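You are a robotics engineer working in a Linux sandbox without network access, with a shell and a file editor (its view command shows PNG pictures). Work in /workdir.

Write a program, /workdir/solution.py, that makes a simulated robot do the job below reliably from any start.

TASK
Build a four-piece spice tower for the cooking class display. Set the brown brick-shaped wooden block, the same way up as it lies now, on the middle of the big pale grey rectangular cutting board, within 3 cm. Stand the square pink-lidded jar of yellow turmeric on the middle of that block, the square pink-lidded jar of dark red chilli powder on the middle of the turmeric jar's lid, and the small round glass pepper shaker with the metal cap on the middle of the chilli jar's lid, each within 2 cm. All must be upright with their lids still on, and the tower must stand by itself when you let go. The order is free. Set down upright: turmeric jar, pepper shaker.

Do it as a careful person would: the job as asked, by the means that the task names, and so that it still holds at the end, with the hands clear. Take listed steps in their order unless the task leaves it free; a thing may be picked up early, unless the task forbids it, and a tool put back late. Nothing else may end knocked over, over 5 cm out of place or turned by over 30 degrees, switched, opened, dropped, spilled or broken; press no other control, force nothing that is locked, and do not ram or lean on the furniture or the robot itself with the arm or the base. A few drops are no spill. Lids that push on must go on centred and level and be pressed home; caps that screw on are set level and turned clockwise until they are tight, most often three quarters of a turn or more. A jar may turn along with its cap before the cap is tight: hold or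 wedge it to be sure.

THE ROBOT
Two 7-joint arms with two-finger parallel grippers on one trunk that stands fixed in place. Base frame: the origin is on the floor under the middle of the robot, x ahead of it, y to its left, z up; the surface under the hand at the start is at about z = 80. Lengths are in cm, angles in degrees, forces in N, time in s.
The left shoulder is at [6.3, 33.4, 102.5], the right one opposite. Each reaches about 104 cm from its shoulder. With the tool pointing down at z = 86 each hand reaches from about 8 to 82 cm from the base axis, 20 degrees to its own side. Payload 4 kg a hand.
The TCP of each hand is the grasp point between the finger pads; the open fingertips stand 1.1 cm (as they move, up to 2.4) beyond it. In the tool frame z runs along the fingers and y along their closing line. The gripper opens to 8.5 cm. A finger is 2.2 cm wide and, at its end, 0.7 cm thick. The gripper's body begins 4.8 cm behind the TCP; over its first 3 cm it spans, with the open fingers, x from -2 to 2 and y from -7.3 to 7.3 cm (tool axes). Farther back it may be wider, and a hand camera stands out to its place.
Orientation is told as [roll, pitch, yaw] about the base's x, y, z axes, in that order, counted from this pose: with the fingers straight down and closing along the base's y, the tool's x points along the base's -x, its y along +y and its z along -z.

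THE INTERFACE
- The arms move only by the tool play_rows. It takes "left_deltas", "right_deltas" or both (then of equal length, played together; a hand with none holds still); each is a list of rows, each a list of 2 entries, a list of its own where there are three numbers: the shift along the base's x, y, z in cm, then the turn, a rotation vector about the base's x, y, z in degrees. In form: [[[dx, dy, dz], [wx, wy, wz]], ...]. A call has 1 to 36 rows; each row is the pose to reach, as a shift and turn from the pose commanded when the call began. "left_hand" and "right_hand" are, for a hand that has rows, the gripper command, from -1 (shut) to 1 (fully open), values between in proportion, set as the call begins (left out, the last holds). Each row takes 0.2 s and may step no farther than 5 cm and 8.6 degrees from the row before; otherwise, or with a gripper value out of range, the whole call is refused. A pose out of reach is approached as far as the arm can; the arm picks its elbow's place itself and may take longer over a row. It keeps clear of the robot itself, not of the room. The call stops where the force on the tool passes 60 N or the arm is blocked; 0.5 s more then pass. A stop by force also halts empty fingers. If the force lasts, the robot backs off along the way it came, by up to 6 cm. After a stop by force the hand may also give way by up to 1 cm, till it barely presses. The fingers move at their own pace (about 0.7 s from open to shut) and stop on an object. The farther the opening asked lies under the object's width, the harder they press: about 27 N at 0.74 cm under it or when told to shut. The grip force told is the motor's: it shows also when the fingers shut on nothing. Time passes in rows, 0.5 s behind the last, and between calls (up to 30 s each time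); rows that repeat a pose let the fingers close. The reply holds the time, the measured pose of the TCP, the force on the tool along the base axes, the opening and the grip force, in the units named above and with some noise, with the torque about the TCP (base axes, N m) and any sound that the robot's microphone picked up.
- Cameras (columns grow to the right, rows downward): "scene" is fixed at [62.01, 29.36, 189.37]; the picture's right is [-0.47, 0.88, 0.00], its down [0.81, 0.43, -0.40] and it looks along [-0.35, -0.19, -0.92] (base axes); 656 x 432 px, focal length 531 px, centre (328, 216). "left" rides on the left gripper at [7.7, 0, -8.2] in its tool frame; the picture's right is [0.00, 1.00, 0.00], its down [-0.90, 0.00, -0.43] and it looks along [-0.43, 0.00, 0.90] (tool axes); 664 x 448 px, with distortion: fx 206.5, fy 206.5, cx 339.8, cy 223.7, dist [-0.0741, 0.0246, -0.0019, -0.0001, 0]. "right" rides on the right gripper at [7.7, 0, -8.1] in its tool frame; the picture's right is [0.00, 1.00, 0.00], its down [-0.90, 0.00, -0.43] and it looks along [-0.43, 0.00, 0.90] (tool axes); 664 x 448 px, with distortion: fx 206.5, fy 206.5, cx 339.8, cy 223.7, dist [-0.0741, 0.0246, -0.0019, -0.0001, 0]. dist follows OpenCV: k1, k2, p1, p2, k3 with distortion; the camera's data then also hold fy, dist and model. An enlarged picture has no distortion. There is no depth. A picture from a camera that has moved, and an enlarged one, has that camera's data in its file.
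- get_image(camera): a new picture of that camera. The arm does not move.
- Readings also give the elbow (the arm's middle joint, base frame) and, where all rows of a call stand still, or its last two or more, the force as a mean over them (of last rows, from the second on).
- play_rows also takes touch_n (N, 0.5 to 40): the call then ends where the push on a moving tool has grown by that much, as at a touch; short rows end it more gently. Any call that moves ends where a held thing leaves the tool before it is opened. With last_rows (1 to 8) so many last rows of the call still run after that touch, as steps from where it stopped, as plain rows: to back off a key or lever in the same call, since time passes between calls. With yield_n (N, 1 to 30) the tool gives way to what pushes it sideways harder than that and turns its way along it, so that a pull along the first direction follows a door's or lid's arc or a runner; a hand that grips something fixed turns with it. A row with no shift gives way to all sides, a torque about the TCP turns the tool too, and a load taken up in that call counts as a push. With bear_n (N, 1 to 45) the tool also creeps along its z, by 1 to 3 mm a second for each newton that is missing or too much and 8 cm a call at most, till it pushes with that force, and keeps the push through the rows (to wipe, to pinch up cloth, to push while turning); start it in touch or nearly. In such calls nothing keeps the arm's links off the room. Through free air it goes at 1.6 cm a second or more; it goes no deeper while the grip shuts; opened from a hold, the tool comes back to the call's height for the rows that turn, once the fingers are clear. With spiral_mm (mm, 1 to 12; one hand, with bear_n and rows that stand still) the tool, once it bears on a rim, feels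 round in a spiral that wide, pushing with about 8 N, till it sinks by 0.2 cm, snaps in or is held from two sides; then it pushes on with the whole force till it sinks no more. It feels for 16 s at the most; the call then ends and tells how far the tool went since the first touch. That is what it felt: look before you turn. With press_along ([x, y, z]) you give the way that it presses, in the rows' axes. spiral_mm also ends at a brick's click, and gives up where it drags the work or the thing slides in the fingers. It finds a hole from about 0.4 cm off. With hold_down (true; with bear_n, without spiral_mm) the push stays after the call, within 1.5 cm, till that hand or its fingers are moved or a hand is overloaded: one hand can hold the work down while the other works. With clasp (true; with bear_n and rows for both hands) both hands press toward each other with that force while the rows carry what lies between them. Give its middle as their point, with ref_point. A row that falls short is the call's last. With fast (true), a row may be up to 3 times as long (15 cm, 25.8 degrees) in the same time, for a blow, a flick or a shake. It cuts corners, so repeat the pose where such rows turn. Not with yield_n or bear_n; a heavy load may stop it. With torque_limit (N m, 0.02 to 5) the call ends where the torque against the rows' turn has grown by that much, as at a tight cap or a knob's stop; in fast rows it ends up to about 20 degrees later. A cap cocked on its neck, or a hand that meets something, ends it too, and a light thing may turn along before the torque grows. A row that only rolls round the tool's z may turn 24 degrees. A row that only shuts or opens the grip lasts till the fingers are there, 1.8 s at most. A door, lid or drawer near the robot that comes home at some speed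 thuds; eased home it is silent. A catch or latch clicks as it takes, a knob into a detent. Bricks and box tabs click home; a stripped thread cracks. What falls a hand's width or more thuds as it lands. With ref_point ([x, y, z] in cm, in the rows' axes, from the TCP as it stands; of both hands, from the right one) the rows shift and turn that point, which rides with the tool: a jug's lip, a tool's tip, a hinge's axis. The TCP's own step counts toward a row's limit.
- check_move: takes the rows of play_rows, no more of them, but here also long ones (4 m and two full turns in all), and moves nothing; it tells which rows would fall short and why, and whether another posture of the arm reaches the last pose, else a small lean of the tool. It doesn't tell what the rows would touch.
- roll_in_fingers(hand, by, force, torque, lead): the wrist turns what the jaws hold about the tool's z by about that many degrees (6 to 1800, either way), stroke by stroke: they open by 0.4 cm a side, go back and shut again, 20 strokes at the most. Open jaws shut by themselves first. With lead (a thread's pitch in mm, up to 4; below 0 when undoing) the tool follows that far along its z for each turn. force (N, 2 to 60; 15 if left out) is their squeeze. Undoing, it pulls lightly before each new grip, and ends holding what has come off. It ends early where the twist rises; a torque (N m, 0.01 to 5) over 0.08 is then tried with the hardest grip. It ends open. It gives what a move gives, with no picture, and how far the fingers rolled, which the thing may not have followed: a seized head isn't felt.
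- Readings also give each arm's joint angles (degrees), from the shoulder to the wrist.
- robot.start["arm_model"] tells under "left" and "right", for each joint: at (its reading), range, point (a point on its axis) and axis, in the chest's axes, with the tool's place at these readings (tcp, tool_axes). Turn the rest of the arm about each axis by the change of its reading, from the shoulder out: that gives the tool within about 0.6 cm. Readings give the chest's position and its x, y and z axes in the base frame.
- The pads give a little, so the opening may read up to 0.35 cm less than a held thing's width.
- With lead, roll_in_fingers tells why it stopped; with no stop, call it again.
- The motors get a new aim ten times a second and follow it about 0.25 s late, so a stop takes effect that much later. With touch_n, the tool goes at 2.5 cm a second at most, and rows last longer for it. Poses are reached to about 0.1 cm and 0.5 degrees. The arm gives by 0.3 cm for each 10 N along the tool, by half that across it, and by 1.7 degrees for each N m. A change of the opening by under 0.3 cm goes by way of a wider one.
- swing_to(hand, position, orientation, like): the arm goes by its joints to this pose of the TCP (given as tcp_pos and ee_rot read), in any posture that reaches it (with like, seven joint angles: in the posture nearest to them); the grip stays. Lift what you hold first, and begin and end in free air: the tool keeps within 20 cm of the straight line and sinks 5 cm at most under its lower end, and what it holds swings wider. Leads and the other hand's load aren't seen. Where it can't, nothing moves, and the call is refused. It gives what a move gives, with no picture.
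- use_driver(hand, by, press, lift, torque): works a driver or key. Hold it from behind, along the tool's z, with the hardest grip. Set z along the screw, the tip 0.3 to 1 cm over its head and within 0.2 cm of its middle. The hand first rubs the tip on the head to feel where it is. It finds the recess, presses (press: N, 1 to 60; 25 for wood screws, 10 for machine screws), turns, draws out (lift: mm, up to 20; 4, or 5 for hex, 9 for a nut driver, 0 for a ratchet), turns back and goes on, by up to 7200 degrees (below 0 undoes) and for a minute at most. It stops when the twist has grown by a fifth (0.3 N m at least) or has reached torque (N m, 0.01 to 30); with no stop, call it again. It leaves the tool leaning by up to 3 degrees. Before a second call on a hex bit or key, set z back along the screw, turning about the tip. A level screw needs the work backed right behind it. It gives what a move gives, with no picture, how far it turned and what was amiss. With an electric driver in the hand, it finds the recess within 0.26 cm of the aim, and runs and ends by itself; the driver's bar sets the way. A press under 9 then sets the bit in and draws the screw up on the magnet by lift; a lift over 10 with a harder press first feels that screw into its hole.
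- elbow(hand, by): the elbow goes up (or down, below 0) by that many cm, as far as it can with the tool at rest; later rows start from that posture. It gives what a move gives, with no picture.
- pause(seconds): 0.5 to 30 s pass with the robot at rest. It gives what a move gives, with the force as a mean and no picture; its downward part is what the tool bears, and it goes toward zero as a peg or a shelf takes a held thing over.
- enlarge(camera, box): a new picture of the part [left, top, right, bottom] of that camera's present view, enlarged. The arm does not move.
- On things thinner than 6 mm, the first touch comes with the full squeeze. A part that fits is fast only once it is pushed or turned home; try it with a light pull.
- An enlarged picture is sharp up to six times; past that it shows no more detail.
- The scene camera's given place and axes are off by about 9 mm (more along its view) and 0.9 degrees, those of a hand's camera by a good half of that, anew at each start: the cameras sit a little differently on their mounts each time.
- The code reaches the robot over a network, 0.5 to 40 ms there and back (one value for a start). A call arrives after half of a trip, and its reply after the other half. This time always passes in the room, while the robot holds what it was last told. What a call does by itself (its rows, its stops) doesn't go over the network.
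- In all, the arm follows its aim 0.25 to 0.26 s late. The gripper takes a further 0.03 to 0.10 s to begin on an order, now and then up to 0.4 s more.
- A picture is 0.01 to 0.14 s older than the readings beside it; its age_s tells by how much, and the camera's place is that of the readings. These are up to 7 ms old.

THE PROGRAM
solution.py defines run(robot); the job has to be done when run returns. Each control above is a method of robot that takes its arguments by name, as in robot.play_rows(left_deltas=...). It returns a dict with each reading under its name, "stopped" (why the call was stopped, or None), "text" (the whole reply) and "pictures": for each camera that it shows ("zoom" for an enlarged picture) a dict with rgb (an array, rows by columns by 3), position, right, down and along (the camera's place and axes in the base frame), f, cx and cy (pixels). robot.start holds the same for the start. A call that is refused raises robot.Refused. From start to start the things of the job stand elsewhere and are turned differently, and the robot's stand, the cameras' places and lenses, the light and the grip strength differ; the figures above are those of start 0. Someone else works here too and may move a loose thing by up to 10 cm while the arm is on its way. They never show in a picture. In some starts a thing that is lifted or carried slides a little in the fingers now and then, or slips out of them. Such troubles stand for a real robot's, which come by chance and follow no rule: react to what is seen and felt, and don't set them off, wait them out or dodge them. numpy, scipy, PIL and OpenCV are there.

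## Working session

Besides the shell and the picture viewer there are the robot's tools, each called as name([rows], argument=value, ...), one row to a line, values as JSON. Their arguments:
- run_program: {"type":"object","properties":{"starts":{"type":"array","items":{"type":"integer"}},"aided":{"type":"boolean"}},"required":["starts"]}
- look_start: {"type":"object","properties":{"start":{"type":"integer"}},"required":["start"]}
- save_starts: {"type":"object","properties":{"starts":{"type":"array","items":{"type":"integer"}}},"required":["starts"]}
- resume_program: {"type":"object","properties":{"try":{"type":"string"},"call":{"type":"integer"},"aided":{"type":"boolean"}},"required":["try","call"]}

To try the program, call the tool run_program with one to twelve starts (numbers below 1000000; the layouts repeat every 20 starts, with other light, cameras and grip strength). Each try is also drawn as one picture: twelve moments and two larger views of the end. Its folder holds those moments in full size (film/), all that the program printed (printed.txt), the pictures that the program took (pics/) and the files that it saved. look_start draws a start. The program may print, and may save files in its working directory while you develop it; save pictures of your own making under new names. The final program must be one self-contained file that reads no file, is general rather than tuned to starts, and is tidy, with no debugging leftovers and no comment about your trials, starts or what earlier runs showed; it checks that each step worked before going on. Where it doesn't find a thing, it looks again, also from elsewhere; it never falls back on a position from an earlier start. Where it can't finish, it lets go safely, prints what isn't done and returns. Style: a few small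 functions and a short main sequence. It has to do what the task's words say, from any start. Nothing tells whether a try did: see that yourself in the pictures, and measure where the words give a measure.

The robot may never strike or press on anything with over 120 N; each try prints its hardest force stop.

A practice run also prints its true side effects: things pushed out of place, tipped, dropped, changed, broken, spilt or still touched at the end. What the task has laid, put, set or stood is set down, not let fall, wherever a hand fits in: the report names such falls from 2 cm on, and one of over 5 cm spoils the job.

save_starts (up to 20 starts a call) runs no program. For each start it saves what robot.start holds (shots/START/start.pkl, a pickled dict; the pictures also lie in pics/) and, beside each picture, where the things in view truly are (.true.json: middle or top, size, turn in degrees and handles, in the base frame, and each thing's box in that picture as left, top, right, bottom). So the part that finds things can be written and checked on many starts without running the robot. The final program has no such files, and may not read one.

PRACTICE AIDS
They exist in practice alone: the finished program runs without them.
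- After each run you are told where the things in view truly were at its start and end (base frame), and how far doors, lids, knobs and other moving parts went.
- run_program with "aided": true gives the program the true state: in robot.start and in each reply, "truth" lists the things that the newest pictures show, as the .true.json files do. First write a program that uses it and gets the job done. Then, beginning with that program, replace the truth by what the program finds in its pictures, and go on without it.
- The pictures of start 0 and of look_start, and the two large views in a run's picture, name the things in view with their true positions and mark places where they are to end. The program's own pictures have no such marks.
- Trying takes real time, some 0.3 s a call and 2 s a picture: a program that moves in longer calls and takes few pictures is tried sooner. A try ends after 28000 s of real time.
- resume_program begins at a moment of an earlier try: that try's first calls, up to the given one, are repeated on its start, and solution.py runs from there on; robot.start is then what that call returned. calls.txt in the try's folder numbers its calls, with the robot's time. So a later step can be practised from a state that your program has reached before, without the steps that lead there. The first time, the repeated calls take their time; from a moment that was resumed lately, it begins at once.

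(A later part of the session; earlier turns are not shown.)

run_program(starts=[201,203,204,205,206,208,209,215], aided=true)

```text
start 201: the program ran to its end; ended at 299 s after 146 calls; force stops 0; side effects: none; picture: runs/008_start201/film.png
truly, at the start (base frame, cm): wooden display block middle [24.8, -21.2, 84.0], turned 90.0 degrees; board top [38.5, 28.2, 81.1], turned -115.0 degrees; turmeric jar middle [35.0, -22.0, 84.1], turned 90.0 degrees; chilli powder jar middle [60.0, -6.5, 83.5], turned 110.0 degrees; turmeric jar lid middle [35.0, -22.0, 87.6], turned 90.0 degrees; pepper shaker middle [50.0, -26.0, 82.6], turned 90.0 degrees; chilli powder jar lid middle [60.0, -6.5, 86.4], turned 110.0 degrees; plastic board middle [38.5, 28.2, 80.5], turned -115.0 degrees; shaker lid middle [50.0, -26.0, 84.9], turned 90.0 degrees; bamboo tray stand middle [79.8, 0.6, 92.3], turned 130.0 degrees
truly, at the end (base frame, cm): wooden display block middle [38.8, 28.1, 85.1], turned 156.0 degrees; board top [38.5, 28.2, 81.1], turned -115.0 degrees; turmeric jar middle [38.7, 28.0, 93.2], turned 65.0 degrees; chilli powder jar middle [38.7, 28.0, 101.2], turned 156.0 degrees; turmeric jar lid middle [38.7, 28.0, 96.7], turned 65.0 degrees; pepper shaker middle [39.1, 27.8, 107.7], turned 96.0 degrees; chilli powder jar lid middle [38.7, 28.0, 104.1], turned 156.0 degrees; shaker lid middle [39.1, 27.8, 110.0], turned 96.0 degrees
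The tower stands.

start 203: the program ran to its end; ended at 437 s after 239 calls; force stops 0; side effects: none; picture: runs/008_start203/film.png
truly, at the start (base frame, cm): wooden display block middle [28.2, -13.1, 84.0], turned 90.0 degrees; board top [38.9, 21.8, 81.1], turned -175.0 degrees; turmeric jar middle [40.0, -27.0, 84.1], turned 90.0 degrees; chilli powder jar middle [65.0, -11.5, 83.5], turned 110.0 degrees; turmeric jar lid middle [40.0, -27.0, 87.6], turned 90.0 degrees; pepper shaker middle [55.0, -31.0, 82.6], turned 90.0 degrees; chilli powder jar lid middle [65.0, -11.5, 86.4], turned 110.0 degrees; shaker lid middle [55.0, -31.0, 84.9], turned 90.0 degrees; plastic board middle [38.9, 21.8, 80.5], turned -175.0 degrees; bamboo tray stand middle [84.8, -4.4, 92.3], turned 130.0 degrees
truly, at the end (base frame, cm): wooden display block middle [39.8, 25.9, 85.1], turned 91.0 degrees; board top [39.3, 25.6, 81.1], turned -179.0 degrees; turmeric jar middle [40.3, 25.6, 93.2], turned 90.0 degrees; chilli powder jar middle [40.5, 25.8, 101.2], turned 179.0 degrees; turmeric jar lid middle [40.3, 25.6, 96.7], turned 90.0 degrees; pepper shaker middle [40.8, 25.7, 107.7], turned 111.0 degrees; chilli powder jar lid middle [40.5, 25.8, 104.1], turned 179.0 degrees; shaker lid middle [40.8, 25.7, 110.0], turned 111.0 degrees
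Setback: the left hand was held up or lost its load.
Setback: the left hand was held up or lost its load.
Setback: the right hand was held up or lost its load.
Setback: the right hand was held up or lost its load.
The tower stands.

start 204: the program ran to its end; ended at 427 s after 226 calls; force stops 0; side effects: none; picture: runs/008_start204/film.png
truly, at the start (base frame, cm): wooden display block middle [49.2, -15.2, 84.0], turned 90.0 degrees; board top [33.4, 52.8, 81.1], turned 112.0 degrees; turmeric jar middle [35.0, -22.0, 84.1], turned 90.0 degrees; chilli powder jar middle [60.0, -6.5, 83.5], turned 110.0 degrees; turmeric jar lid middle [35.0, -22.0, 87.6], turned 90.0 degrees; pepper shaker middle [50.0, -26.0, 82.6], turned 90.0 degrees; chilli powder jar lid middle [60.0, -6.5, 86.4], turned 110.0 degrees; shaker lid middle [50.0, -26.0, 84.9], turned 90.0 degrees; bamboo tray stand middle [79.8, 0.6, 92.3], turned 130.0 degrees
truly, at the end (base frame, cm): wooden display block middle [33.4, 53.5, 85.1], turned 112.0 degrees; board top [33.4, 52.8, 81.1], turned 112.0 degrees; turmeric jar middle [33.1, 53.2, 93.2], turned 111.0 degrees; chilli powder jar middle [32.7, 53.2, 101.2], turned -158.0 degrees; turmeric jar lid middle [33.1, 53.2, 96.7], turned 111.0 degrees; pepper shaker middle [33.2, 53.0, 107.7], turned 145.0 degrees; chilli powder jar lid middle [32.7, 53.2, 104.1], turned -158.0 degrees; shaker lid middle [33.2, 53.0, 110.0], turned 145.0 degrees; plastic board middle [33.4, 52.8, 80.5], turned 112.0 degrees
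Setback: the right hand was held up or lost its load.
Setback: the right hand was held up or lost its load.
Setback: the right hand was held up or lost its load.
Setback: the right hand was held up or lost its load.
The tower stands.

start 205: the program ran to its end; ended at 301 s after 201 calls; force stops 0; side effects: none; picture: runs/008_start205/film.png
truly, at the start (base frame, cm): wooden display block middle [58.0, -3.0, 84.0], turned 90.0 degrees; board top [49.6, 33.7, 81.1], turned 150.0 degrees; turmeric jar middle [45.0, -22.0, 84.1], turned 90.0 degrees; chilli powder jar middle [70.0, -6.5, 83.5], turned 110.0 degrees; turmeric jar lid middle [45.0, -22.0, 87.6], turned 90.0 degrees; pepper shaker middle [60.0, -26.0, 82.6], turned 90.0 degrees; chilli powder jar lid middle [70.0, -6.5, 86.4], turned 110.0 degrees; shaker lid middle [60.0, -26.0, 84.9], turned 90.0 degrees; plastic board middle [49.6, 33.7, 80.5], turned 150.0 degrees
truly, at the end (base frame, cm): wooden display block middle [58.0, -3.0, 84.0], turned 90.0 degrees; board top [49.6, 33.7, 81.1], turned 150.0 degrees; turmeric jar middle [45.0, -22.0, 84.1], turned 90.0 degrees; chilli powder jar middle [70.0, -6.5, 83.5], turned 110.0 degrees; turmeric jar lid middle [45.0, -22.0, 87.6], turned 90.0 degrees; pepper shaker middle [60.0, -26.0, 82.6], turned 90.0 degrees; chilli powder jar lid middle [70.0, -6.5, 86.4], turned 110.0 degrees; plastic board middle [49.6, 33.7, 80.5], turned 150.0 degrees
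Setback: the right hand was held up or lost its load.
Setback: the right hand was held up or lost its load.
Setback: the right hand was held up or lost its load.
Setback: the right hand was held up or lost its load.
Setback: the right hand was held up or lost its load.
Setback: the right hand was held up or lost its load.
Setback: the right hand was held up or lost its load.
Setback: the right hand was held up or lost its load.
Setback: the right hand was held up or lost its load.
Setback: the right hand was held up or lost its load.
Setback: the right hand was held up or lost its load.
Not in the tower: wooden block, turmeric jar, chilli jar, pepper shaker

start 206: the program ran to its end; ended at 305 s after 146 calls; force stops 0; side effects: none; picture: runs/008_start206/film.png
truly, at the start (base frame, cm): wooden display block middle [31.6, -19.2, 84.0], turned 90.0 degrees; board top [36.0, 37.1, 81.1], turned -82.0 degrees; turmeric jar middle [40.0, -17.0, 84.1], turned 90.0 degrees; chilli powder jar middle [65.0, -1.5, 83.5], turned 110.0 degrees; turmeric jar lid middle [40.0, -17.0, 87.6], turned 90.0 degrees; pepper shaker middle [55.0, -21.0, 82.6], turned 90.0 degrees; chilli powder jar lid middle [65.0, -1.5, 86.4], turned 110.0 degrees; shaker lid middle [55.0, -21.0, 84.9], turned 90.0 degrees
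truly, at the end (base frame, cm): wooden display block middle [35.5, 36.5, 85.1], turned 99.0 degrees; board top [36.0, 37.1, 81.1], turned -82.0 degrees; turmeric jar middle [35.4, 36.6, 93.2], turned 98.0 degrees; chilli powder jar middle [35.3, 36.6, 101.2], turned -172.0 degrees; turmeric jar lid middle [35.4, 36.6, 96.7], turned 98.0 degrees; pepper shaker middle [35.4, 36.7, 107.7], turned 128.0 degrees; chilli powder jar lid middle [35.3, 36.6, 104.1], turned -172.0 degrees; shaker lid middle [35.4, 36.7, 110.0], turned 128.0 degrees; plastic board middle [36.0, 37.1, 80.5], turned -82.0 degrees
The tower stands.

start 208: the program ran to its end; ended at 272 s after 148 calls; force stops 0; side effects: none; picture: runs/008_start208/film.png
truly, at the start (base frame, cm): wooden display block middle [50.2, -6.8, 84.0], turned 90.0 degrees; board top [49.7, 22.8, 81.1], turned 153.0 degrees; turmeric jar middle [45.0, -27.0, 84.1], turned 90.0 degrees; chilli powder jar middle [70.0, -11.5, 83.5], turned 110.0 degrees; turmeric jar lid middle [45.0, -27.0, 87.6], turned 90.0 degrees; pepper shaker middle [60.0, -31.0, 82.6], turned 90.0 degrees; chilli powder jar lid middle [70.0, -11.5, 86.4], turned 110.0 degrees; shaker lid middle [60.0, -31.0, 84.9], turned 90.0 degrees; plastic board middle [49.7, 22.8, 80.5], turned 153.0 degrees
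truly, at the end (base frame, cm): wooden display block middle [49.7, 23.5, 85.1], turned 152.0 degrees; board top [49.7, 22.8, 81.1], turned 153.0 degrees; turmeric jar middle [50.0, 23.6, 93.2], turned 61.0 degrees; chilli powder jar middle [50.0, 23.7, 101.2], turned 152.0 degrees; turmeric jar lid middle [50.0, 23.6, 96.7], turned 61.0 degrees; pepper shaker middle [50.3, 23.4, 107.7], turned 92.0 degrees; chilli powder jar lid middle [50.0, 23.7, 104.1], turned 152.0 degrees; shaker lid middle [50.3, 23.4, 110.0], turned 92.0 degrees
The tower stands.

start 209: the program ran to its end; ended at 336 s after 163 calls; force stops 0; side effects: none; picture: runs/008_start209/film.png
truly, at the start (base frame, cm): wooden display block middle [31.1, -21.2, 84.0], turned 90.0 degrees; board top [34.2, 37.4, 81.1], turned 93.0 degrees; turmeric jar middle [40.0, -22.0, 84.1], turned 90.0 degrees; chilli powder jar middle [65.0, -6.5, 83.5], turned 110.0 degrees; turmeric jar lid middle [40.0, -22.0, 87.6], turned 90.0 degrees; pepper shaker middle [55.0, -26.0, 82.6], turned 90.0 degrees; chilli powder jar lid middle [65.0, -6.5, 86.4], turned 110.0 degrees; shaker lid middle [55.0, -26.0, 84.9], turned 90.0 degrees
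truly, at the end (base frame, cm): wooden display block middle [33.8, 37.6, 85.1], turned -177.0 degrees; board top [34.2, 37.4, 81.1], turned 93.0 degrees; turmeric jar middle [33.5, 37.4, 93.2], turned 93.0 degrees; chilli powder jar middle [33.2, 37.4, 101.2], turned -175.0 degrees; turmeric jar lid middle [33.5, 37.4, 96.7], turned 93.0 degrees; pepper shaker middle [32.9, 37.4, 107.7], turned 125.0 degrees; chilli powder jar lid middle [33.2, 37.4, 104.1], turned -175.0 degrees; shaker lid middle [32.9, 37.4, 110.0], turned 125.0 degrees; plastic board middle [34.2, 37.4, 80.5], turned 93.0 degrees
The tower stands.

start 215: the program ran to its end; ended at 401 s after 213 calls; force stops 0; side effects: none; picture: runs/008_start215/film.png
truly, at the start (base frame, cm): wooden display block middle [28.8, -9.3, 84.0], turned 90.0 degrees; board top [55.8, 35.4, 81.1], turned 15.0 degrees; turmeric jar middle [40.0, -22.0, 84.1], turned 90.0 degrees; chilli powder jar middle [65.0, -6.5, 83.5], turned 110.0 degrees; turmeric jar lid middle [40.0, -22.0, 87.6], turned 90.0 degrees; pepper shaker middle [55.0, -26.0, 82.6], turned 90.0 degrees; chilli powder jar lid middle [65.0, -6.5, 86.4], turned 110.0 degrees; shaker lid middle [55.0, -26.0, 84.9], turned 90.0 degrees
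truly, at the end (base frame, cm): wooden display block middle [55.0, 35.6, 85.1], turned 104.0 degrees; board top [55.8, 35.4, 81.1], turned 15.0 degrees; turmeric jar middle [54.8, 35.2, 93.2], turned 104.0 degrees; chilli powder jar middle [54.4, 34.9, 101.2], turned -166.0 degrees; turmeric jar lid middle [54.8, 35.2, 96.7], turned 104.0 degrees; pepper shaker middle [54.3, 34.7, 107.7], turned 142.0 degrees; chilli powder jar lid middle [54.4, 34.9, 104.1], turned -166.0 degrees; shaker lid middle [54.3, 34.7, 110.0], turned 142.0 degrees
Setback: the left hand was held up or lost its load.
Setback: the left hand was held up or lost its load.
The tower stands.
```

```bash
cd /workdir; for s in 203 204; do echo == $s; grep -B5 -A6 SETBACK runs/008_start$s/log.txt | cut -c1-220; done
```

```text
== 203
  50.8     23 l [ 28.29 -12.97  87.25] [-0.1 -0.2 89.7] F [ 0.2  0.2 -3.8] w 7.03 q [ 52  39 -19  87  15  57  14] {}  
  50.8 STACK left
  50.8   route [ 28.33 -12.92  88.4   89.66] [ 28.33 -12.92  88.4   89.66] [38.19 21.62 88.4  94.95]
  52.2     24 l [ 28.29 -12.92  88.34] [ 0.  -0.3 89.7] F [ 0.1  0.  -4. ] w 7.03 q [ 52  38 -20  86  14  58  15] {'touch_n': 4}  
  55.8     25 l [30.19 -6.61 88.46] [-0.1 -0.1 90.8] F [0.4 0.2 0.9] w 7.13 q [ 46  32 -19  96  12  53  20] {'touch_n': 4} stopped in row 2 (left hand): the force on the too 
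  55.8 SETBACK stack the left hand was held up or lost its load
  55.8 LET_GO left
  55.8 PUT_ASIDE left
  55.8   route [30.19 -6.61 90.9  90.8 ] [30.19 -6.61 90.9  90.8 ] [45.   0.  90.9 90.8]
  57.1     26 l [30.14 -6.61 88.89] [-0.1 -0.1 90.8] F [-0.6  0.2 -3.7] w 6.98 q [ 46  32 -19  96  12  54  20] {'touch_n': 4} stopped in row 1 (left hand): the force on the too 
  57.1 SETBACK put_aside the left hand was held up or lost its load
  58.2     27 l [30.14 -6.58 88.48] [-0.1 -0.1 90.8] F [-0.1  0.  -3.1] w 6.98 q [ 46  32 -19  96  13  53  20] {'touch_n': 3} stopped in row 3 (left hand): the force on the too 
  59.0     28 l [30.15 -6.6  88.52] [-0.1 -0.1 90.8] F [ 0.6  0.7 -0.6] w 8.53 q [ 46  32 -19  96  12  53  20] {'left_hand': 1}  
  60.3     29 l [30.28 -6.55 93.09] [-0.1 -0.1 90.8] F [ 0.3 -0.6  0.1] w 8.53 q [ 45  29 -20  92  11  60  21] {}  
  61.0     30 l [30.2  -6.52 93.1 ] [-0.1 -0.1 90.8] F [-0.1  0.  -1.2] w 8.53 q [ 45  29 -20  92  11  61  21] {'left_hand': 1}  
  61.0 LET_GO right
  62.6     31 r [ 41.95 -47.95 121.91] [  -0.3    0.  -179.9] F [ 0.  -0.7 -0.7] w 8.51 q [-12  12  16  61  -4 107  26] {}  
--
  96.0     51 l [29.96 -6.69 87.37] [-0.2  0.1 90.1] F [1.4 0.  0.4] w 7.01 q [ 41  35 -26  97  19  52  14] {}  
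  96.0 STACK left
  96.0   route [30.   -6.69 88.4  89.96] [30.   -6.69 88.4  89.96] [38.19 21.62 88.4  94.95]
  97.2     52 l [30.   -6.58 88.27] [ 0.2  0.  90.1] F [ 0.4 -0.3 -4.2] w 7.01 q [ 41  34 -27  96  18  54  15] {'touch_n': 4}  
 103.4     53 l [33.67  6.04 88.24] [ 0.3  0.2 92. ] F [ 0.6 -0.7 -3.8] w 7.01 q [ 23  26 -28 111  16  47  28] {'touch_n': 4} stopped in row 4 (left hand): the force on the too 
 103.4 SETBACK stack the left hand was held up or lost its load
 103.4 LET_GO left
 103.4 PUT_ASIDE left
 103.4   route [33.67  6.04 90.9  92.  ] [39.34  3.02 90.9  92.  ] [45.   0.  90.9 92. ]
 105.1     54 l [33.58  5.85 91.05] [ 0.  -0.1 92. ] F [ 0.8 -0.5 -3.8] w 7.01 q [ 23  23 -29 108  14  52  30] {'touch_n': 4}  
 108.2     55 l [39.28  2.97 91.04] [ 0.1 -0.2 92. ] F [ 0.2 -0.1 -4.3] w 7.01 q [ 24  30 -27  97  16  57  32] {'touch_n': 4}  
 111.3     56 l [45.12 -0.23 91.03] [-0.1 -0.1 92. ] F [-0.4  0.5 -3.8] w 7.01 q [ 25  37 -26  84  17  63  34] {'touch_n': 4}  
--
 315.8 ADVANCE pepper shaker
 315.8 PICK right pepper shaker
 319.0     168 l [ 41.92  47.83 122.13] [   0.2    0.1 -179.8] F [-0.5  0.1 -0.4] w 8.5 q [-29  12  -9  60   2 108  21] {}  
 319.0 LOOK right pepper shaker
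 321.2     169 r [ 46.86 -30.18  97.85] [ -0.1   0.  179.9] F [0.2 0.  0.2] w 8.54 q [17 18 17 99 -6 64  2] {}  
 321.2 SETBACK look the right hand was held up or lost its load
 321.2 LET_GO left
 322.7     170 l [ 41.87  47.99 122.14] [   0.2    0.1 -179.8] F [ 0.  -0.2 -0.6] w 8.5 q [-29  12  -9  60   2 108  21] {}  
 323.5     171 l [ 41.88  47.98 122.12] [   0.2    0.1 -179.8] F [-0.2  0.5 -0.2] w 8.5 q [-29  12  -9  60   2 108  21] {'left_hand': 1}  
 323.5 LET_GO right
 324.2     172 r [ 46.89 -30.14  97.98] [ -0.2   0.  179.9] F [0.3 0.2 0.2] w 8.54 q [17 18 17 99 -6 64  2] {}  
 324.9     173 r [ 46.89 -30.14  97.98] [ -0.2   0.  179.9] F [-0.8 -0.5  1.5] w 8.54 q [17 18 17 99 -6 64  2] {'right_hand': 1}  
--
 354.7 PUT_ASIDE right
 354.7   route [  55.22  -30.61   86.   -180.  ] [  50.11  -15.31   86.   -180.  ] [  45.    0.   86. -180.]
 356.0     193 r [ 55.36 -30.29  86.31] [ -0.2   0.  179.8] F [ 0.3 -0.6 -0.2] w 4.8 q [ 13  36  16  93 -12  53   7] {'touch_n': 4}  
 363.0     194 r [ 50.27 -14.92  86.33] [ -0.1   0.  179.9] F [-0.1  0.1 -1.9] w 4.8 q [ 32  34  15  96 -11  51 -12] {'touch_n': 4}  
 370.0     195 r [45.22  0.47 86.36] [ -0.1   0.  179.9] F [ 0.4  0.2 -0.7] w 4.8 q [ 50  38  16  88 -12  55 -31] {'touch_n': 4}  
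 370.0 SETBACK put_aside the right hand was held up or lost its load
 370.0 LET_GO left
 370.8     196 l [ 41.97  47.95 121.8 ] [   0.1    0.1 -179.9] F [ 0.1  0.6 -0.6] w 8.5 q [-34  13 -16  60   4 107  19] {}  
 371.5     197 l [ 41.97  47.95 121.8 ] [   0.1    0.1 -179.9] F [ 0.  -0.1 -0.3] w 8.5 q [-34  13 -16  60   4 107  19] {'left_hand': 1}  
 371.5 LET_GO right
 371.5 PUT_ASIDE right
 371.5   route [  45.22    0.47   88.5  -180.1 ] [  45.11    0.23   88.5  -180.1 ] [  45.     0.    88.5 -180.1]
== 204
 124.0     60 r [ 34.75 -22.21  86.98] [   0.     0.1 -179.7] F [ 0.2  0.7 -3.5] w 7.32 q [ 18  16  -3 127   2  37 -22] {}  
 124.0 PUT_ASIDE right
 124.0   route [  35.04  -22.47   88.2  -179.69] [  39.52  -11.23   88.2  -179.69] [  44.      0.     88.2  -179.69]
 125.2     61 r [ 34.7  -22.13  88.13] [   0.     0.1 -179.7] F [-0.2  0.2 -3.1] w 7.27 q [ 18  15  -4 126   1  40 -22] {'touch_n': 4}  
 130.6     62 r [ 39.05 -10.77  87.9 ] [   0.     0.1 -179.7] F [ 0.6  0.1 -3.4] w 7.27 q [ 30  24  -5 110   3  46 -36] {'touch_n': 4}  
 130.6 SETBACK put_aside the right hand was held up or lost its load
 130.6 LET_GO left
 131.3     63 l [ 41.98  47.99 122.26] [ -0.3   0.1 180. ] F [-0.8 -0.1 -0.9] w 8.53 q [-36  13 -20  60   5 108  18] {}  
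 132.0     64 l [ 41.98  47.99 122.26] [ -0.3   0.1 180. ] F [-0.5 -1.5  0.7] w 8.53 q [-36  13 -20  60   5 108  18] {'left_hand': 1}  
 132.0 LET_GO right
 132.0 PUT_ASIDE right
 132.0   route [  39.05  -10.77   90.7  -179.7 ] [  41.52   -5.38   90.7  -179.7 ] [  44.     0.    90.7 -179.7]
--
 224.6     112 r [59.83 -6.58 85.88] [  0.2  -0.3 112.8] F [-0.4  0.8 -2.3] w 7.39 q [ 32  49  14  67 -12  66 -86] {}  
 224.6 PUT_ASIDE right
 224.6   route [  60.16   -6.63   87.   -246.99] [  52.58   -3.31   87.   -246.99] [  45.      0.     87.   -246.99]
 225.7     113 r [59.78 -6.5  87.02] [  0.3  -0.3 112.8] F [-0.5  0.5 -2.1] w 7.39 q [ 32  48  14  66 -11  67 -86] {'touch_n': 4}  
 229.4     114 r [53.48 -3.92 87.1 ] [  0.   -0.3 112.7] F [ 0.4 -0.2  1.5] w 6.81 q [ 39  43  14  78 -11  61 -90] {'touch_n': 4} stopped in row 3 (right hand): the force on the to 
 229.4 SETBACK put_aside the right hand was held up or lost its load
 229.4 LET_GO left
 230.9     115 l [ 42.    48.01 121.86] [   0.     0.1 -179.7] F [ 0.3  0.5 -1.2] w 8.51 q [-47  15 -36  60   9 108  14] {}  
 231.6     116 l [ 41.99  48.01 121.87] [   0.     0.1 -179.7] F [ 0.2 -0.3 -0.1] w 8.51 q [-47  15 -36  60   9 108  14] {'left_hand': 1}  
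 231.6 LET_GO right
 231.6 PUT_ASIDE right
 231.6   route [  53.48   -3.92   89.5  -247.3 ] [  49.24   -1.96   89.5  -247.3 ] [  45.     0.    89.5 -247.3]
--
 303.6 ADVANCE pepper shaker
 303.6 PICK right pepper shaker
 305.6     156 l [ 41.94  47.88 122.  ] [  -0.1   -0.6 -179.5] F [-0.1  0.7  0.3] w 8.51 q [-40  14 -26  59   7 108  16] {}  
 305.6 LOOK right pepper shaker
 307.9     157 r [ 42.88 -25.42  97.91] [   0.2   -0.2 -179.8] F [ 0.2 -0.1 -0.5] w 8.53 q [ 16  14   5 104  -1  63 -10] {}  
 307.9 SETBACK look the right hand was held up or lost its load
 307.9 LET_GO left
 308.6     158 l [ 41.94  47.88 122.02] [  -0.1   -0.3 -179.6] F [-0.1  1.1 -0.3] w 8.51 q [-40  14 -26  60   7 108  16] {}  
 309.3     159 l [ 41.94  47.88 122.02] [  -0.1   -0.3 -179.6] F [-0.9  0.3  0.4] w 8.51 q [-40  14 -26  60   7 108  16] {'left_hand': 1}  
 309.3 LET_GO right
 310.1     160 r [ 42.87 -25.45  98.02] [   0.    -0.1 -179.8] F [-0.4  0.5  0.1] w 8.53 q [ 15  13   5 104  -1  63 -10] {}  
 310.8     161 r [ 42.87 -25.45  98.02] [   0.    -0.1 -179.8] F [-0.1 -0.1 -0.9] w 8.53 q [ 15  13   5 104  -1  63 -10] {'right_hand': 1}  
--
 336.9 PUT_ASIDE right
 336.9   route [  50.56  -26.13   86.   -180.  ] [  47.78  -13.06   86.   -180.  ] [  45.    0.   86. -180.]
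 338.1     181 r [ 50.58 -26.29  86.39] [  -0.1    0.1 -179.8] F [-1.1 -0.7 -1.2] w 4.78 q [ 12  31   6 101  -4  48  -5] {'touch_n': 4}  
 343.9     182 r [ 47.62 -13.18  86.41] [   0.     0.1 -179.8] F [ 0.1  0.  -1.3] w 4.78 q [ 29  32   5  99  -4  49 -22] {'touch_n': 4}  
 349.8     183 r [44.69 -0.49 86.21] [  -0.1    0.1 -179.8] F [ 0.4 -0.4 -0.5] w 4.78 q [ 43  37   5  90  -4  53 -37] {'touch_n': 4}  
 349.8 SETBACK put_aside the right hand was held up or lost its load
 349.8 LET_GO left
 351.3     184 l [ 42.1   47.92 122.08] [  -0.1   -0.4 -180. ] F [0.  0.2 0.2] w 8.51 q [-50  17 -43  59  12 109  12] {}  
 352.0     185 l [ 42.1   47.95 122.07] [  -0.1   -0.4 -180. ] F [-0.1 -0.7  0.1] w 8.51 q [-50  17 -43  59  12 109  12] {'left_hand': 1}  
 352.0 LET_GO right
 352.0 PUT_ASIDE right
 352.0   route [  44.69   -0.49   88.5  -179.8 ] [  44.84   -0.24   88.5  -179.8 ] [  45.     0.    88.5 -179.8]
```

```bash
cd /workdir && for s in 205 215; do echo == $s; grep -m2 -B9 -A6 SETBACK runs/008_start$s/log.txt | cut -c1-220; done; grep -h " hold " runs/008_*/log.txt | cut -c1-120; grep -h END runs/008_*/log.txt
```

```text
== 205
  18.3 ADVANCE wooden block
  18.3 PICK right chilli jar
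  23.6     13 l [ 41.8   48.04 122.07] [   0.1    0.  -179.9] F [-0.2  1.2 -0.5] w 8.51 q [-12  12  16  61  -4 108  26] {}  
  23.6 LOOK right chilli jar
  25.5     14 r [ 62.73  -8.36 100.29] [  -0.2    0.2 -165.3] F [ 0.2 -0.2  0.2] w 8.51 q [24 46  2 45 -2 89 -8] {}  
  25.5    pic 15 {'camera': 'right'}
  25.5   find chilli jar [ 70.32  -6.54  87.4  -70.1 ] 0.94 ERR [ 0.32 -0.04  0.   -0.1 ] tilt 0
  25.5 LOOK right chilli jar
  28.6     16 r [ 70.81 -13.11 100.12] [  0.1   0.3 -89.7] F [-0.2 -0.3  0. ] w 8.51 q [ 17  66  -6   2   6 111  73] {}  
  28.6 SETBACK look the right hand was held up or lost its load
  28.6 LET_GO left
  29.3     17 l [ 41.81  48.   122.09] [  -0.1   -0.1 -179.9] F [1.3 0.3 0.7] w 8.51 q [-12  12  16  61  -3 108  26] {}  
  30.0     18 l [ 41.8  48.  122.1] [  -0.1   -0.1 -179.9] F [-0.1  0.1 -0.6] w 8.51 q [-12  12  16  61  -3 108  26] {'left_hand': 1}  
  30.0 LET_GO right
  31.0     19 r [ 70.75 -13.22 100.13] [  0.1  -0.2 -89.7] F [-0.2 -0.9 -0.4] w 8.51 q [ 17  65  -6   5   6 110  73] {}  
  31.7     20 r [ 70.76 -13.22 100.14] [  0.1  -0.2 -89.7] F [0.3 1.  0.3] w 8.51 q [ 17  65  -6   5   6 110  73] {'right_hand': 1}  
--
  42.4 ADVANCE wooden block
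  42.4 PICK right chilli jar
  51.3     31 l [ 42.17  47.99 122.16] [  -0.1   -0.2 -179.8] F [-0.7  0.   0.6] w 8.51 q [-11  13  16  60  -4 108  26] {}  
  51.3 LOOK right chilli jar
  53.2     32 r [ 62.66  -8.58 100.18] [   0.2   -0.4 -165.1] F [-0.5 -0.6  0.8] w 8.51 q [24 46  3 44 -2 90 -8] {}  
  53.2    pic 33 {'camera': 'right'}
  53.2   find chilli jar [ 70.35  -6.51  87.4  -70.98] 0.93 ERR [ 0.35 -0.01  0.   -0.98] tilt 0
  53.2 LOOK right chilli jar
  56.3     34 r [ 70.84 -13.28 100.15] [  0.2   0.  -88.2] F [-0.3 -0.1 -0.1] w 8.51 q [ 17  66  -6   2   6 111  75] {}  
  56.3 SETBACK look the right hand was held up or lost its load
  56.3 LET_GO left
  57.8     35 l [ 42.14  48.08 122.17] [  -0.1   -0.2 -179.7] F [ 0.1 -1.   0.9] w 8.51 q [-11  13  16  60  -4 108  26] {}  
  58.6     36 l [ 42.15  48.08 122.16] [  -0.1   -0.2 -179.7] F [ 0.4  0.  -0.4] w 8.51 q [-11  13  16  60  -4 108  26] {'left_hand': 1}  
  58.6 LET_GO right
  59.3     37 r [ 70.76 -13.3  100.2 ] [  0.1  -0.1 -88.3] F [0.7 0.5 0.6] w 8.51 q [ 17  66  -6   3   6 111  75] {}  
  60.0     38 r [ 70.76 -13.29 100.18] [  0.1  -0.1 -88.3] F [-1.1 -0.8 -0.2] w 8.51 q [ 17  66  -6   3   6 111  75] {'right_hand': 1}  
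== 215
 193.4    pic 92 {'camera': 'left'}
 193.4   find chilli jar [ 44.75   0.36  87.4  -71.91] 0.74 ERR [-0.25  0.36  0.   -3.91] tilt 0
 197.4     93 l [44.65 -0.02 83.82] [  0.3  -0.1 113.1] F [-0.2  0.8 -0.1] w 8.51 q [ 23  44 -29  89  24  54   7] {'touch_n': 5}  
 198.8     94 l [44.65 -0.05 83.97] [  0.3  -0.1 113.1] F [0.  0.  0.5] w 7.32 q [ 23  43 -29  89  24  54   7] {'left_hand': -1}  
 199.9     95 l [44.59 -0.13 86.03] [  0.3   0.  113. ] F [-1.8  0.6  5.1] w 6.96 q [ 23  42 -30  88  23  57   8] {}  
 199.9 STACK left
 199.9   route [ 44.87   0.04  87.   112.89] [ 55.    15.04  87.   194.19] [ 58.3   21.45  87.   194.19]
 201.2     96 l [44.63  0.01 87.  ] [  0.1   0.1 113. ] F [ 0.1 -0.1 -2.7] w 6.81 q [ 22  41 -30  88  23  58   8] {'touch_n': 4}  
 203.2     97 l [46.38  2.41 87.23] [  0.2   0.3 126.8] F [-1.1  0.8  2.5] w 6.81 q [ 21  40 -27  88  20  57   0] {'touch_n': 4} stopped in row 3 (left hand): the force on the too 
 203.2 SETBACK stack the left hand was held up or lost its load
 203.2 LET_GO left
 203.2 PUT_ASIDE left
 203.2   route [ 46.38   2.41  89.5  126.8 ] [ 45.69   1.21  89.5  126.8 ] [ 45.    0.   89.5 126.8]
 205.3     98 l [46.3   2.41 89.31] [  0.1  -0.3 127.8] F [ 0.5  0.  -2.3] w 6.69 q [ 21  38 -27  86  19  60   0] {'touch_n': 4}  
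 206.4     99 l [45.73  1.25 89.3 ] [  0.   -0.3 127.8] F [-0.7  0.4 -2.4] w 6.69 q [ 23  38 -27  86  19  60  -2] {'touch_n': 4}  
 207.5     100 l [44.99  0.02 89.24] [  0.   -0.3 127.8] F [-0.4  0.1 -2.2] w 6.69 q [ 24  39 -27  85  19  61  -3] {'touch_n': 4}  
--
 240.3    pic 125 {'camera': 'left'}
 240.3   find chilli jar [ 44.76   0.1   87.4  -53.86] 0.75 ERR [-0.34  0.2   0.    0.14] tilt 0
 244.3     126 l [44.93  0.03 83.87] [  0.    0.2 125.7] F [ 0.3 -0.1  0.1] w 8.54 q [ 22  44 -32  90  27  54  -7] {'touch_n': 5}  
 245.8     127 l [44.94  0.04 83.87] [  0.    0.2 125.7] F [-1.  -0.5  0.6] w 7.27 q [ 22  44 -32  90  27  54  -7] {'left_hand': -1}  
 246.9     128 l [44.96  0.03 85.87] [  0.    0.  125.7] F [ 0.3  0.4 -2.6] w 7.27 q [ 21  42 -32  88  26  57  -6] {}  
 246.9 STACK left
 246.9   route [ 44.94  -0.02  87.   125.9 ] [ 55.    14.98  87.   194.19] [ 58.3   21.45  87.   194.19]
 248.2     129 l [44.97  0.01 87.01] [  0.    0.  125.7] F [-0.4  0.  -2.1] w 7.27 q [ 21  42 -33  87  25  58  -6] {'touch_n': 4}  
 252.1     130 l [49.15  6.32 87.1 ] [  0.2  -0.1 155.2] F [-0.2  0.7  0.3] w 6.79 q [ 16  40 -25  88  18  57 -22] {'touch_n': 4} stopped in row 5 (left hand): the force on the too 
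 252.1 SETBACK stack the left hand was held up or lost its load
 252.1 LET_GO left
 252.1 PUT_ASIDE left
 252.1   route [ 49.15   6.32  89.5  155.2 ] [ 47.08   3.16  89.5  155.2 ] [ 45.    0.   89.5 155.2]
 253.8     131 l [49.2   6.32 89.33] [ -0.3   0.  156.2] F [ 0.1  0.6 -2.8] w 6.79 q [ 17  38 -25  86  18  60 -22] {'touch_n': 4}  
 255.8     132 l [47.15  3.19 89.33] [ -0.3   0.  156.2] F [-0.5  0.1 -2.8] w 6.79 q [ 21  38 -25  86  18  60 -26] {'touch_n': 4}  
 257.8     133 l [45.07  0.05 89.28] [ -0.3   0.  156.2] F [-0.2  0.  -2.5] w 6.79 q [ 26  38 -24  86  18  60 -30] {'touch_n': 4}  
 142.5   hold turmeric jar [-0.09  0.04  0.3   0.  ] 0.82 ERR [0.21 0.26 0.5  1.21] tilt 0
 143.8   hold turmeric jar [-0.1   0.04  0.15  0.  ] 0.75 ERR [0.11 0.16 0.45 1.21] tilt 0
 212.7   hold chilli jar [ 0.42 -0.18  0.6   0.  ] 0.66 ERR [ 0.18 -0.05  0.5   0.12] tilt 0
 214.4   hold chilli jar [ 0.36 -0.16  0.45  0.  ] 0.57 ERR [ 0.02 -0.22  0.45  0.12] tilt 0
 282.8   hold pepper shaker [-0.35  0.15  0.5   0.  ] 0.84 ERR [-0.22  0.09  0.5   0.27] tilt 0
 285.0   hold pepper shaker [-0.65  0.28  0.1   0.  ] 0.85 ERR [-0.42  0.12  0.3   0.27] tilt 0
 234.5   hold turmeric jar [-0.43 -0.   -0.55  0.  ] 0.6 ERR [-0.62  0.27 -0.65  0.26] tilt 0
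 235.9   hold turmeric jar [-0.5 -0.  -0.5  0. ] 0.65 ERR [-0.49  0.17 -0.65  0.26] tilt 0
 306.4   hold chilli jar [ 0.34 -0.01  0.45  0.  ] 0.4 ERR [-0.04 -0.4   0.35 -1.99] tilt 0
 308.1   hold chilli jar [ 0.04 -0.   -0.1   0.  ] 0.77 ERR [ 0.06 -0.3   0.3   0.01] tilt 0
 420.5   hold pepper shaker [-0.27  0.01  0.3   0.  ] 0.53 ERR [-0.25  0.11  0.4  -7.38] tilt 0
 422.6   hold pepper shaker [-0.5   0.01  0.45  0.  ] 0.67 ERR [-0.37  0.11  0.35 -7.38] tilt 0
 196.2   hold turmeric jar [0.49 0.19 0.6  0.  ] 0.88 ERR [0.18 0.15 0.6  0.63] tilt 0
 197.5   hold turmeric jar [0.31 0.12 0.6  0.  ] 0.85 ERR [0.1  0.18 0.5  0.63] tilt 0
 292.8   hold chilli jar [-0.13 -0.05  0.    0.  ] 0.69 ERR [ 0.17  0.02  0.3  -2.68] tilt 0
 294.6   hold chilli jar [0.27 0.1  0.75 0.  ] 0.67 ERR [ 0.17  0.17  0.55 -2.68] tilt 0
 411.4   hold pepper shaker [-0.44 -0.16  0.5   0.  ] 0.79 ERR [-0.08 -0.12  0.5  -2.53] tilt 1
 413.8   hold pepper shaker [-0.59 -0.22  0.55  0.  ] 0.86 ERR [-0.13 -0.27  0.45 -2.53] tilt 1
 136.9   hold turmeric jar [0.05 0.01 0.   0.  ] 0.66 ERR [ 0.01 -0.14 -0.   -0.2 ] tilt 0
 138.2   hold turmeric jar [-0.09 -0.01  0.    0.  ] 0.71 ERR [ 0.07 -0.16  0.1  -0.2 ] tilt 0
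 213.1   hold chilli jar [0.07 0.01 0.   0.  ] 0.5 ERR [ 0.16  0.04  0.1  -1.71] tilt 0
 214.8   hold chilli jar [0.09 0.01 0.15 0.  ] 0.56 ERR [ 0.07  0.14  0.05 -1.71] tilt 0
 286.4   hold pepper shaker [-0.22 -0.03  0.5   0.  ] 0.78 ERR [-0.12 -0.    0.4  -1.34] tilt 0
 289.3   hold pepper shaker [-0.18 -0.02  0.4   0.  ] 0.84 ERR [-0.08  0.1   0.4  -1.34] tilt 0
 118.4   hold turmeric jar [-0.36  0.19 -0.35  0.  ] 0.8 ERR [-0.28 -0.   -0.45  0.67] tilt 0
 119.7   hold turmeric jar [-0.21  0.11 -0.3   0.  ] 0.77 ERR [-0.23 -0.08 -0.25  0.67] tilt 0
 186.0   hold chilli jar [ 0.05 -0.03 -0.1   0.  ] 0.62 ERR [ 0.03 -0.12 -0.2  -0.17] tilt 0
 187.7   hold chilli jar [ 0.06 -0.03 -0.15  0.  ] 0.66 ERR [ 0.04 -0.23 -0.15 -0.17] tilt 0
 256.2   hold pepper shaker [-0.32  0.17  0.25  0.  ] 0.68 ERR [0.03 0.21 0.35 0.32] tilt 0
 258.4   hold pepper shaker [-0.37  0.19  0.3   0.  ] 0.77 ERR [-0.01  0.23  0.3   0.32] tilt 0
 168.4   hold turmeric jar [0.41 0.02 0.35 0.  ] 0.84 ERR [ 0.37  0.2   0.45 -0.01] tilt 0
 169.7   hold turmeric jar [0.34 0.02 0.3  0.  ] 0.87 ERR [ 0.29  0.2   0.4  -0.01] tilt 0
 242.8   hold chilli jar [0.35 0.01 0.5  0.  ] 0.59 ERR [ 0.26 -0.09  0.4  -2.62] tilt 0
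 244.6   hold chilli jar [0.25 0.01 0.35 0.  ] 0.44 ERR [ 0.26 -0.09  0.25 -2.62] tilt 0
 318.7   hold pepper shaker [-0.13 -0.01  0.6   0.  ] 0.86 ERR [-0.13  0.03  0.4  -0.39] tilt 0
 320.9   hold pepper shaker [0.28 0.02 0.5  0.  ] 0.89 ERR [-0.02 -0.13  0.5  -0.39] tilt 0
 140.0   hold turmeric jar [0.26 0.06 0.35 0.  ] 0.74 ERR [0.33 0.18 0.45 0.14] tilt 0
 141.3   hold turmeric jar [0.4  0.1  0.45 0.  ] 0.73 ERR [0.37 0.22 0.45 0.14] tilt 0
 311.5   hold chilli jar [0.37 0.09 0.   0.  ] 0.88 ERR [0.37 0.04 0.4  0.19] tilt 1
 313.4   hold chilli jar [0.6  0.15 0.   0.  ] 0.81 ERR [0.4  0.1  0.5  0.19] tilt 1
 385.1   hold pepper shaker [-0.04 -0.01  0.25  0.  ] 0.62 ERR [0.1  0.08 0.55 6.52] tilt 0
 387.4   hold pepper shaker [0.12 0.03 0.35 0.  ] 0.5 ERR [0.06 0.12 0.55 6.52] tilt 0
 298.8 END cpu 14.2
 437.3 END cpu 39.4
 426.8 END cpu 38.4
 300.6 END cpu 57.9
 305.3 END cpu 14.4
 272.3 END cpu 13.5
 335.7 END cpu 16.3
 400.9 END cpu 27.5
```

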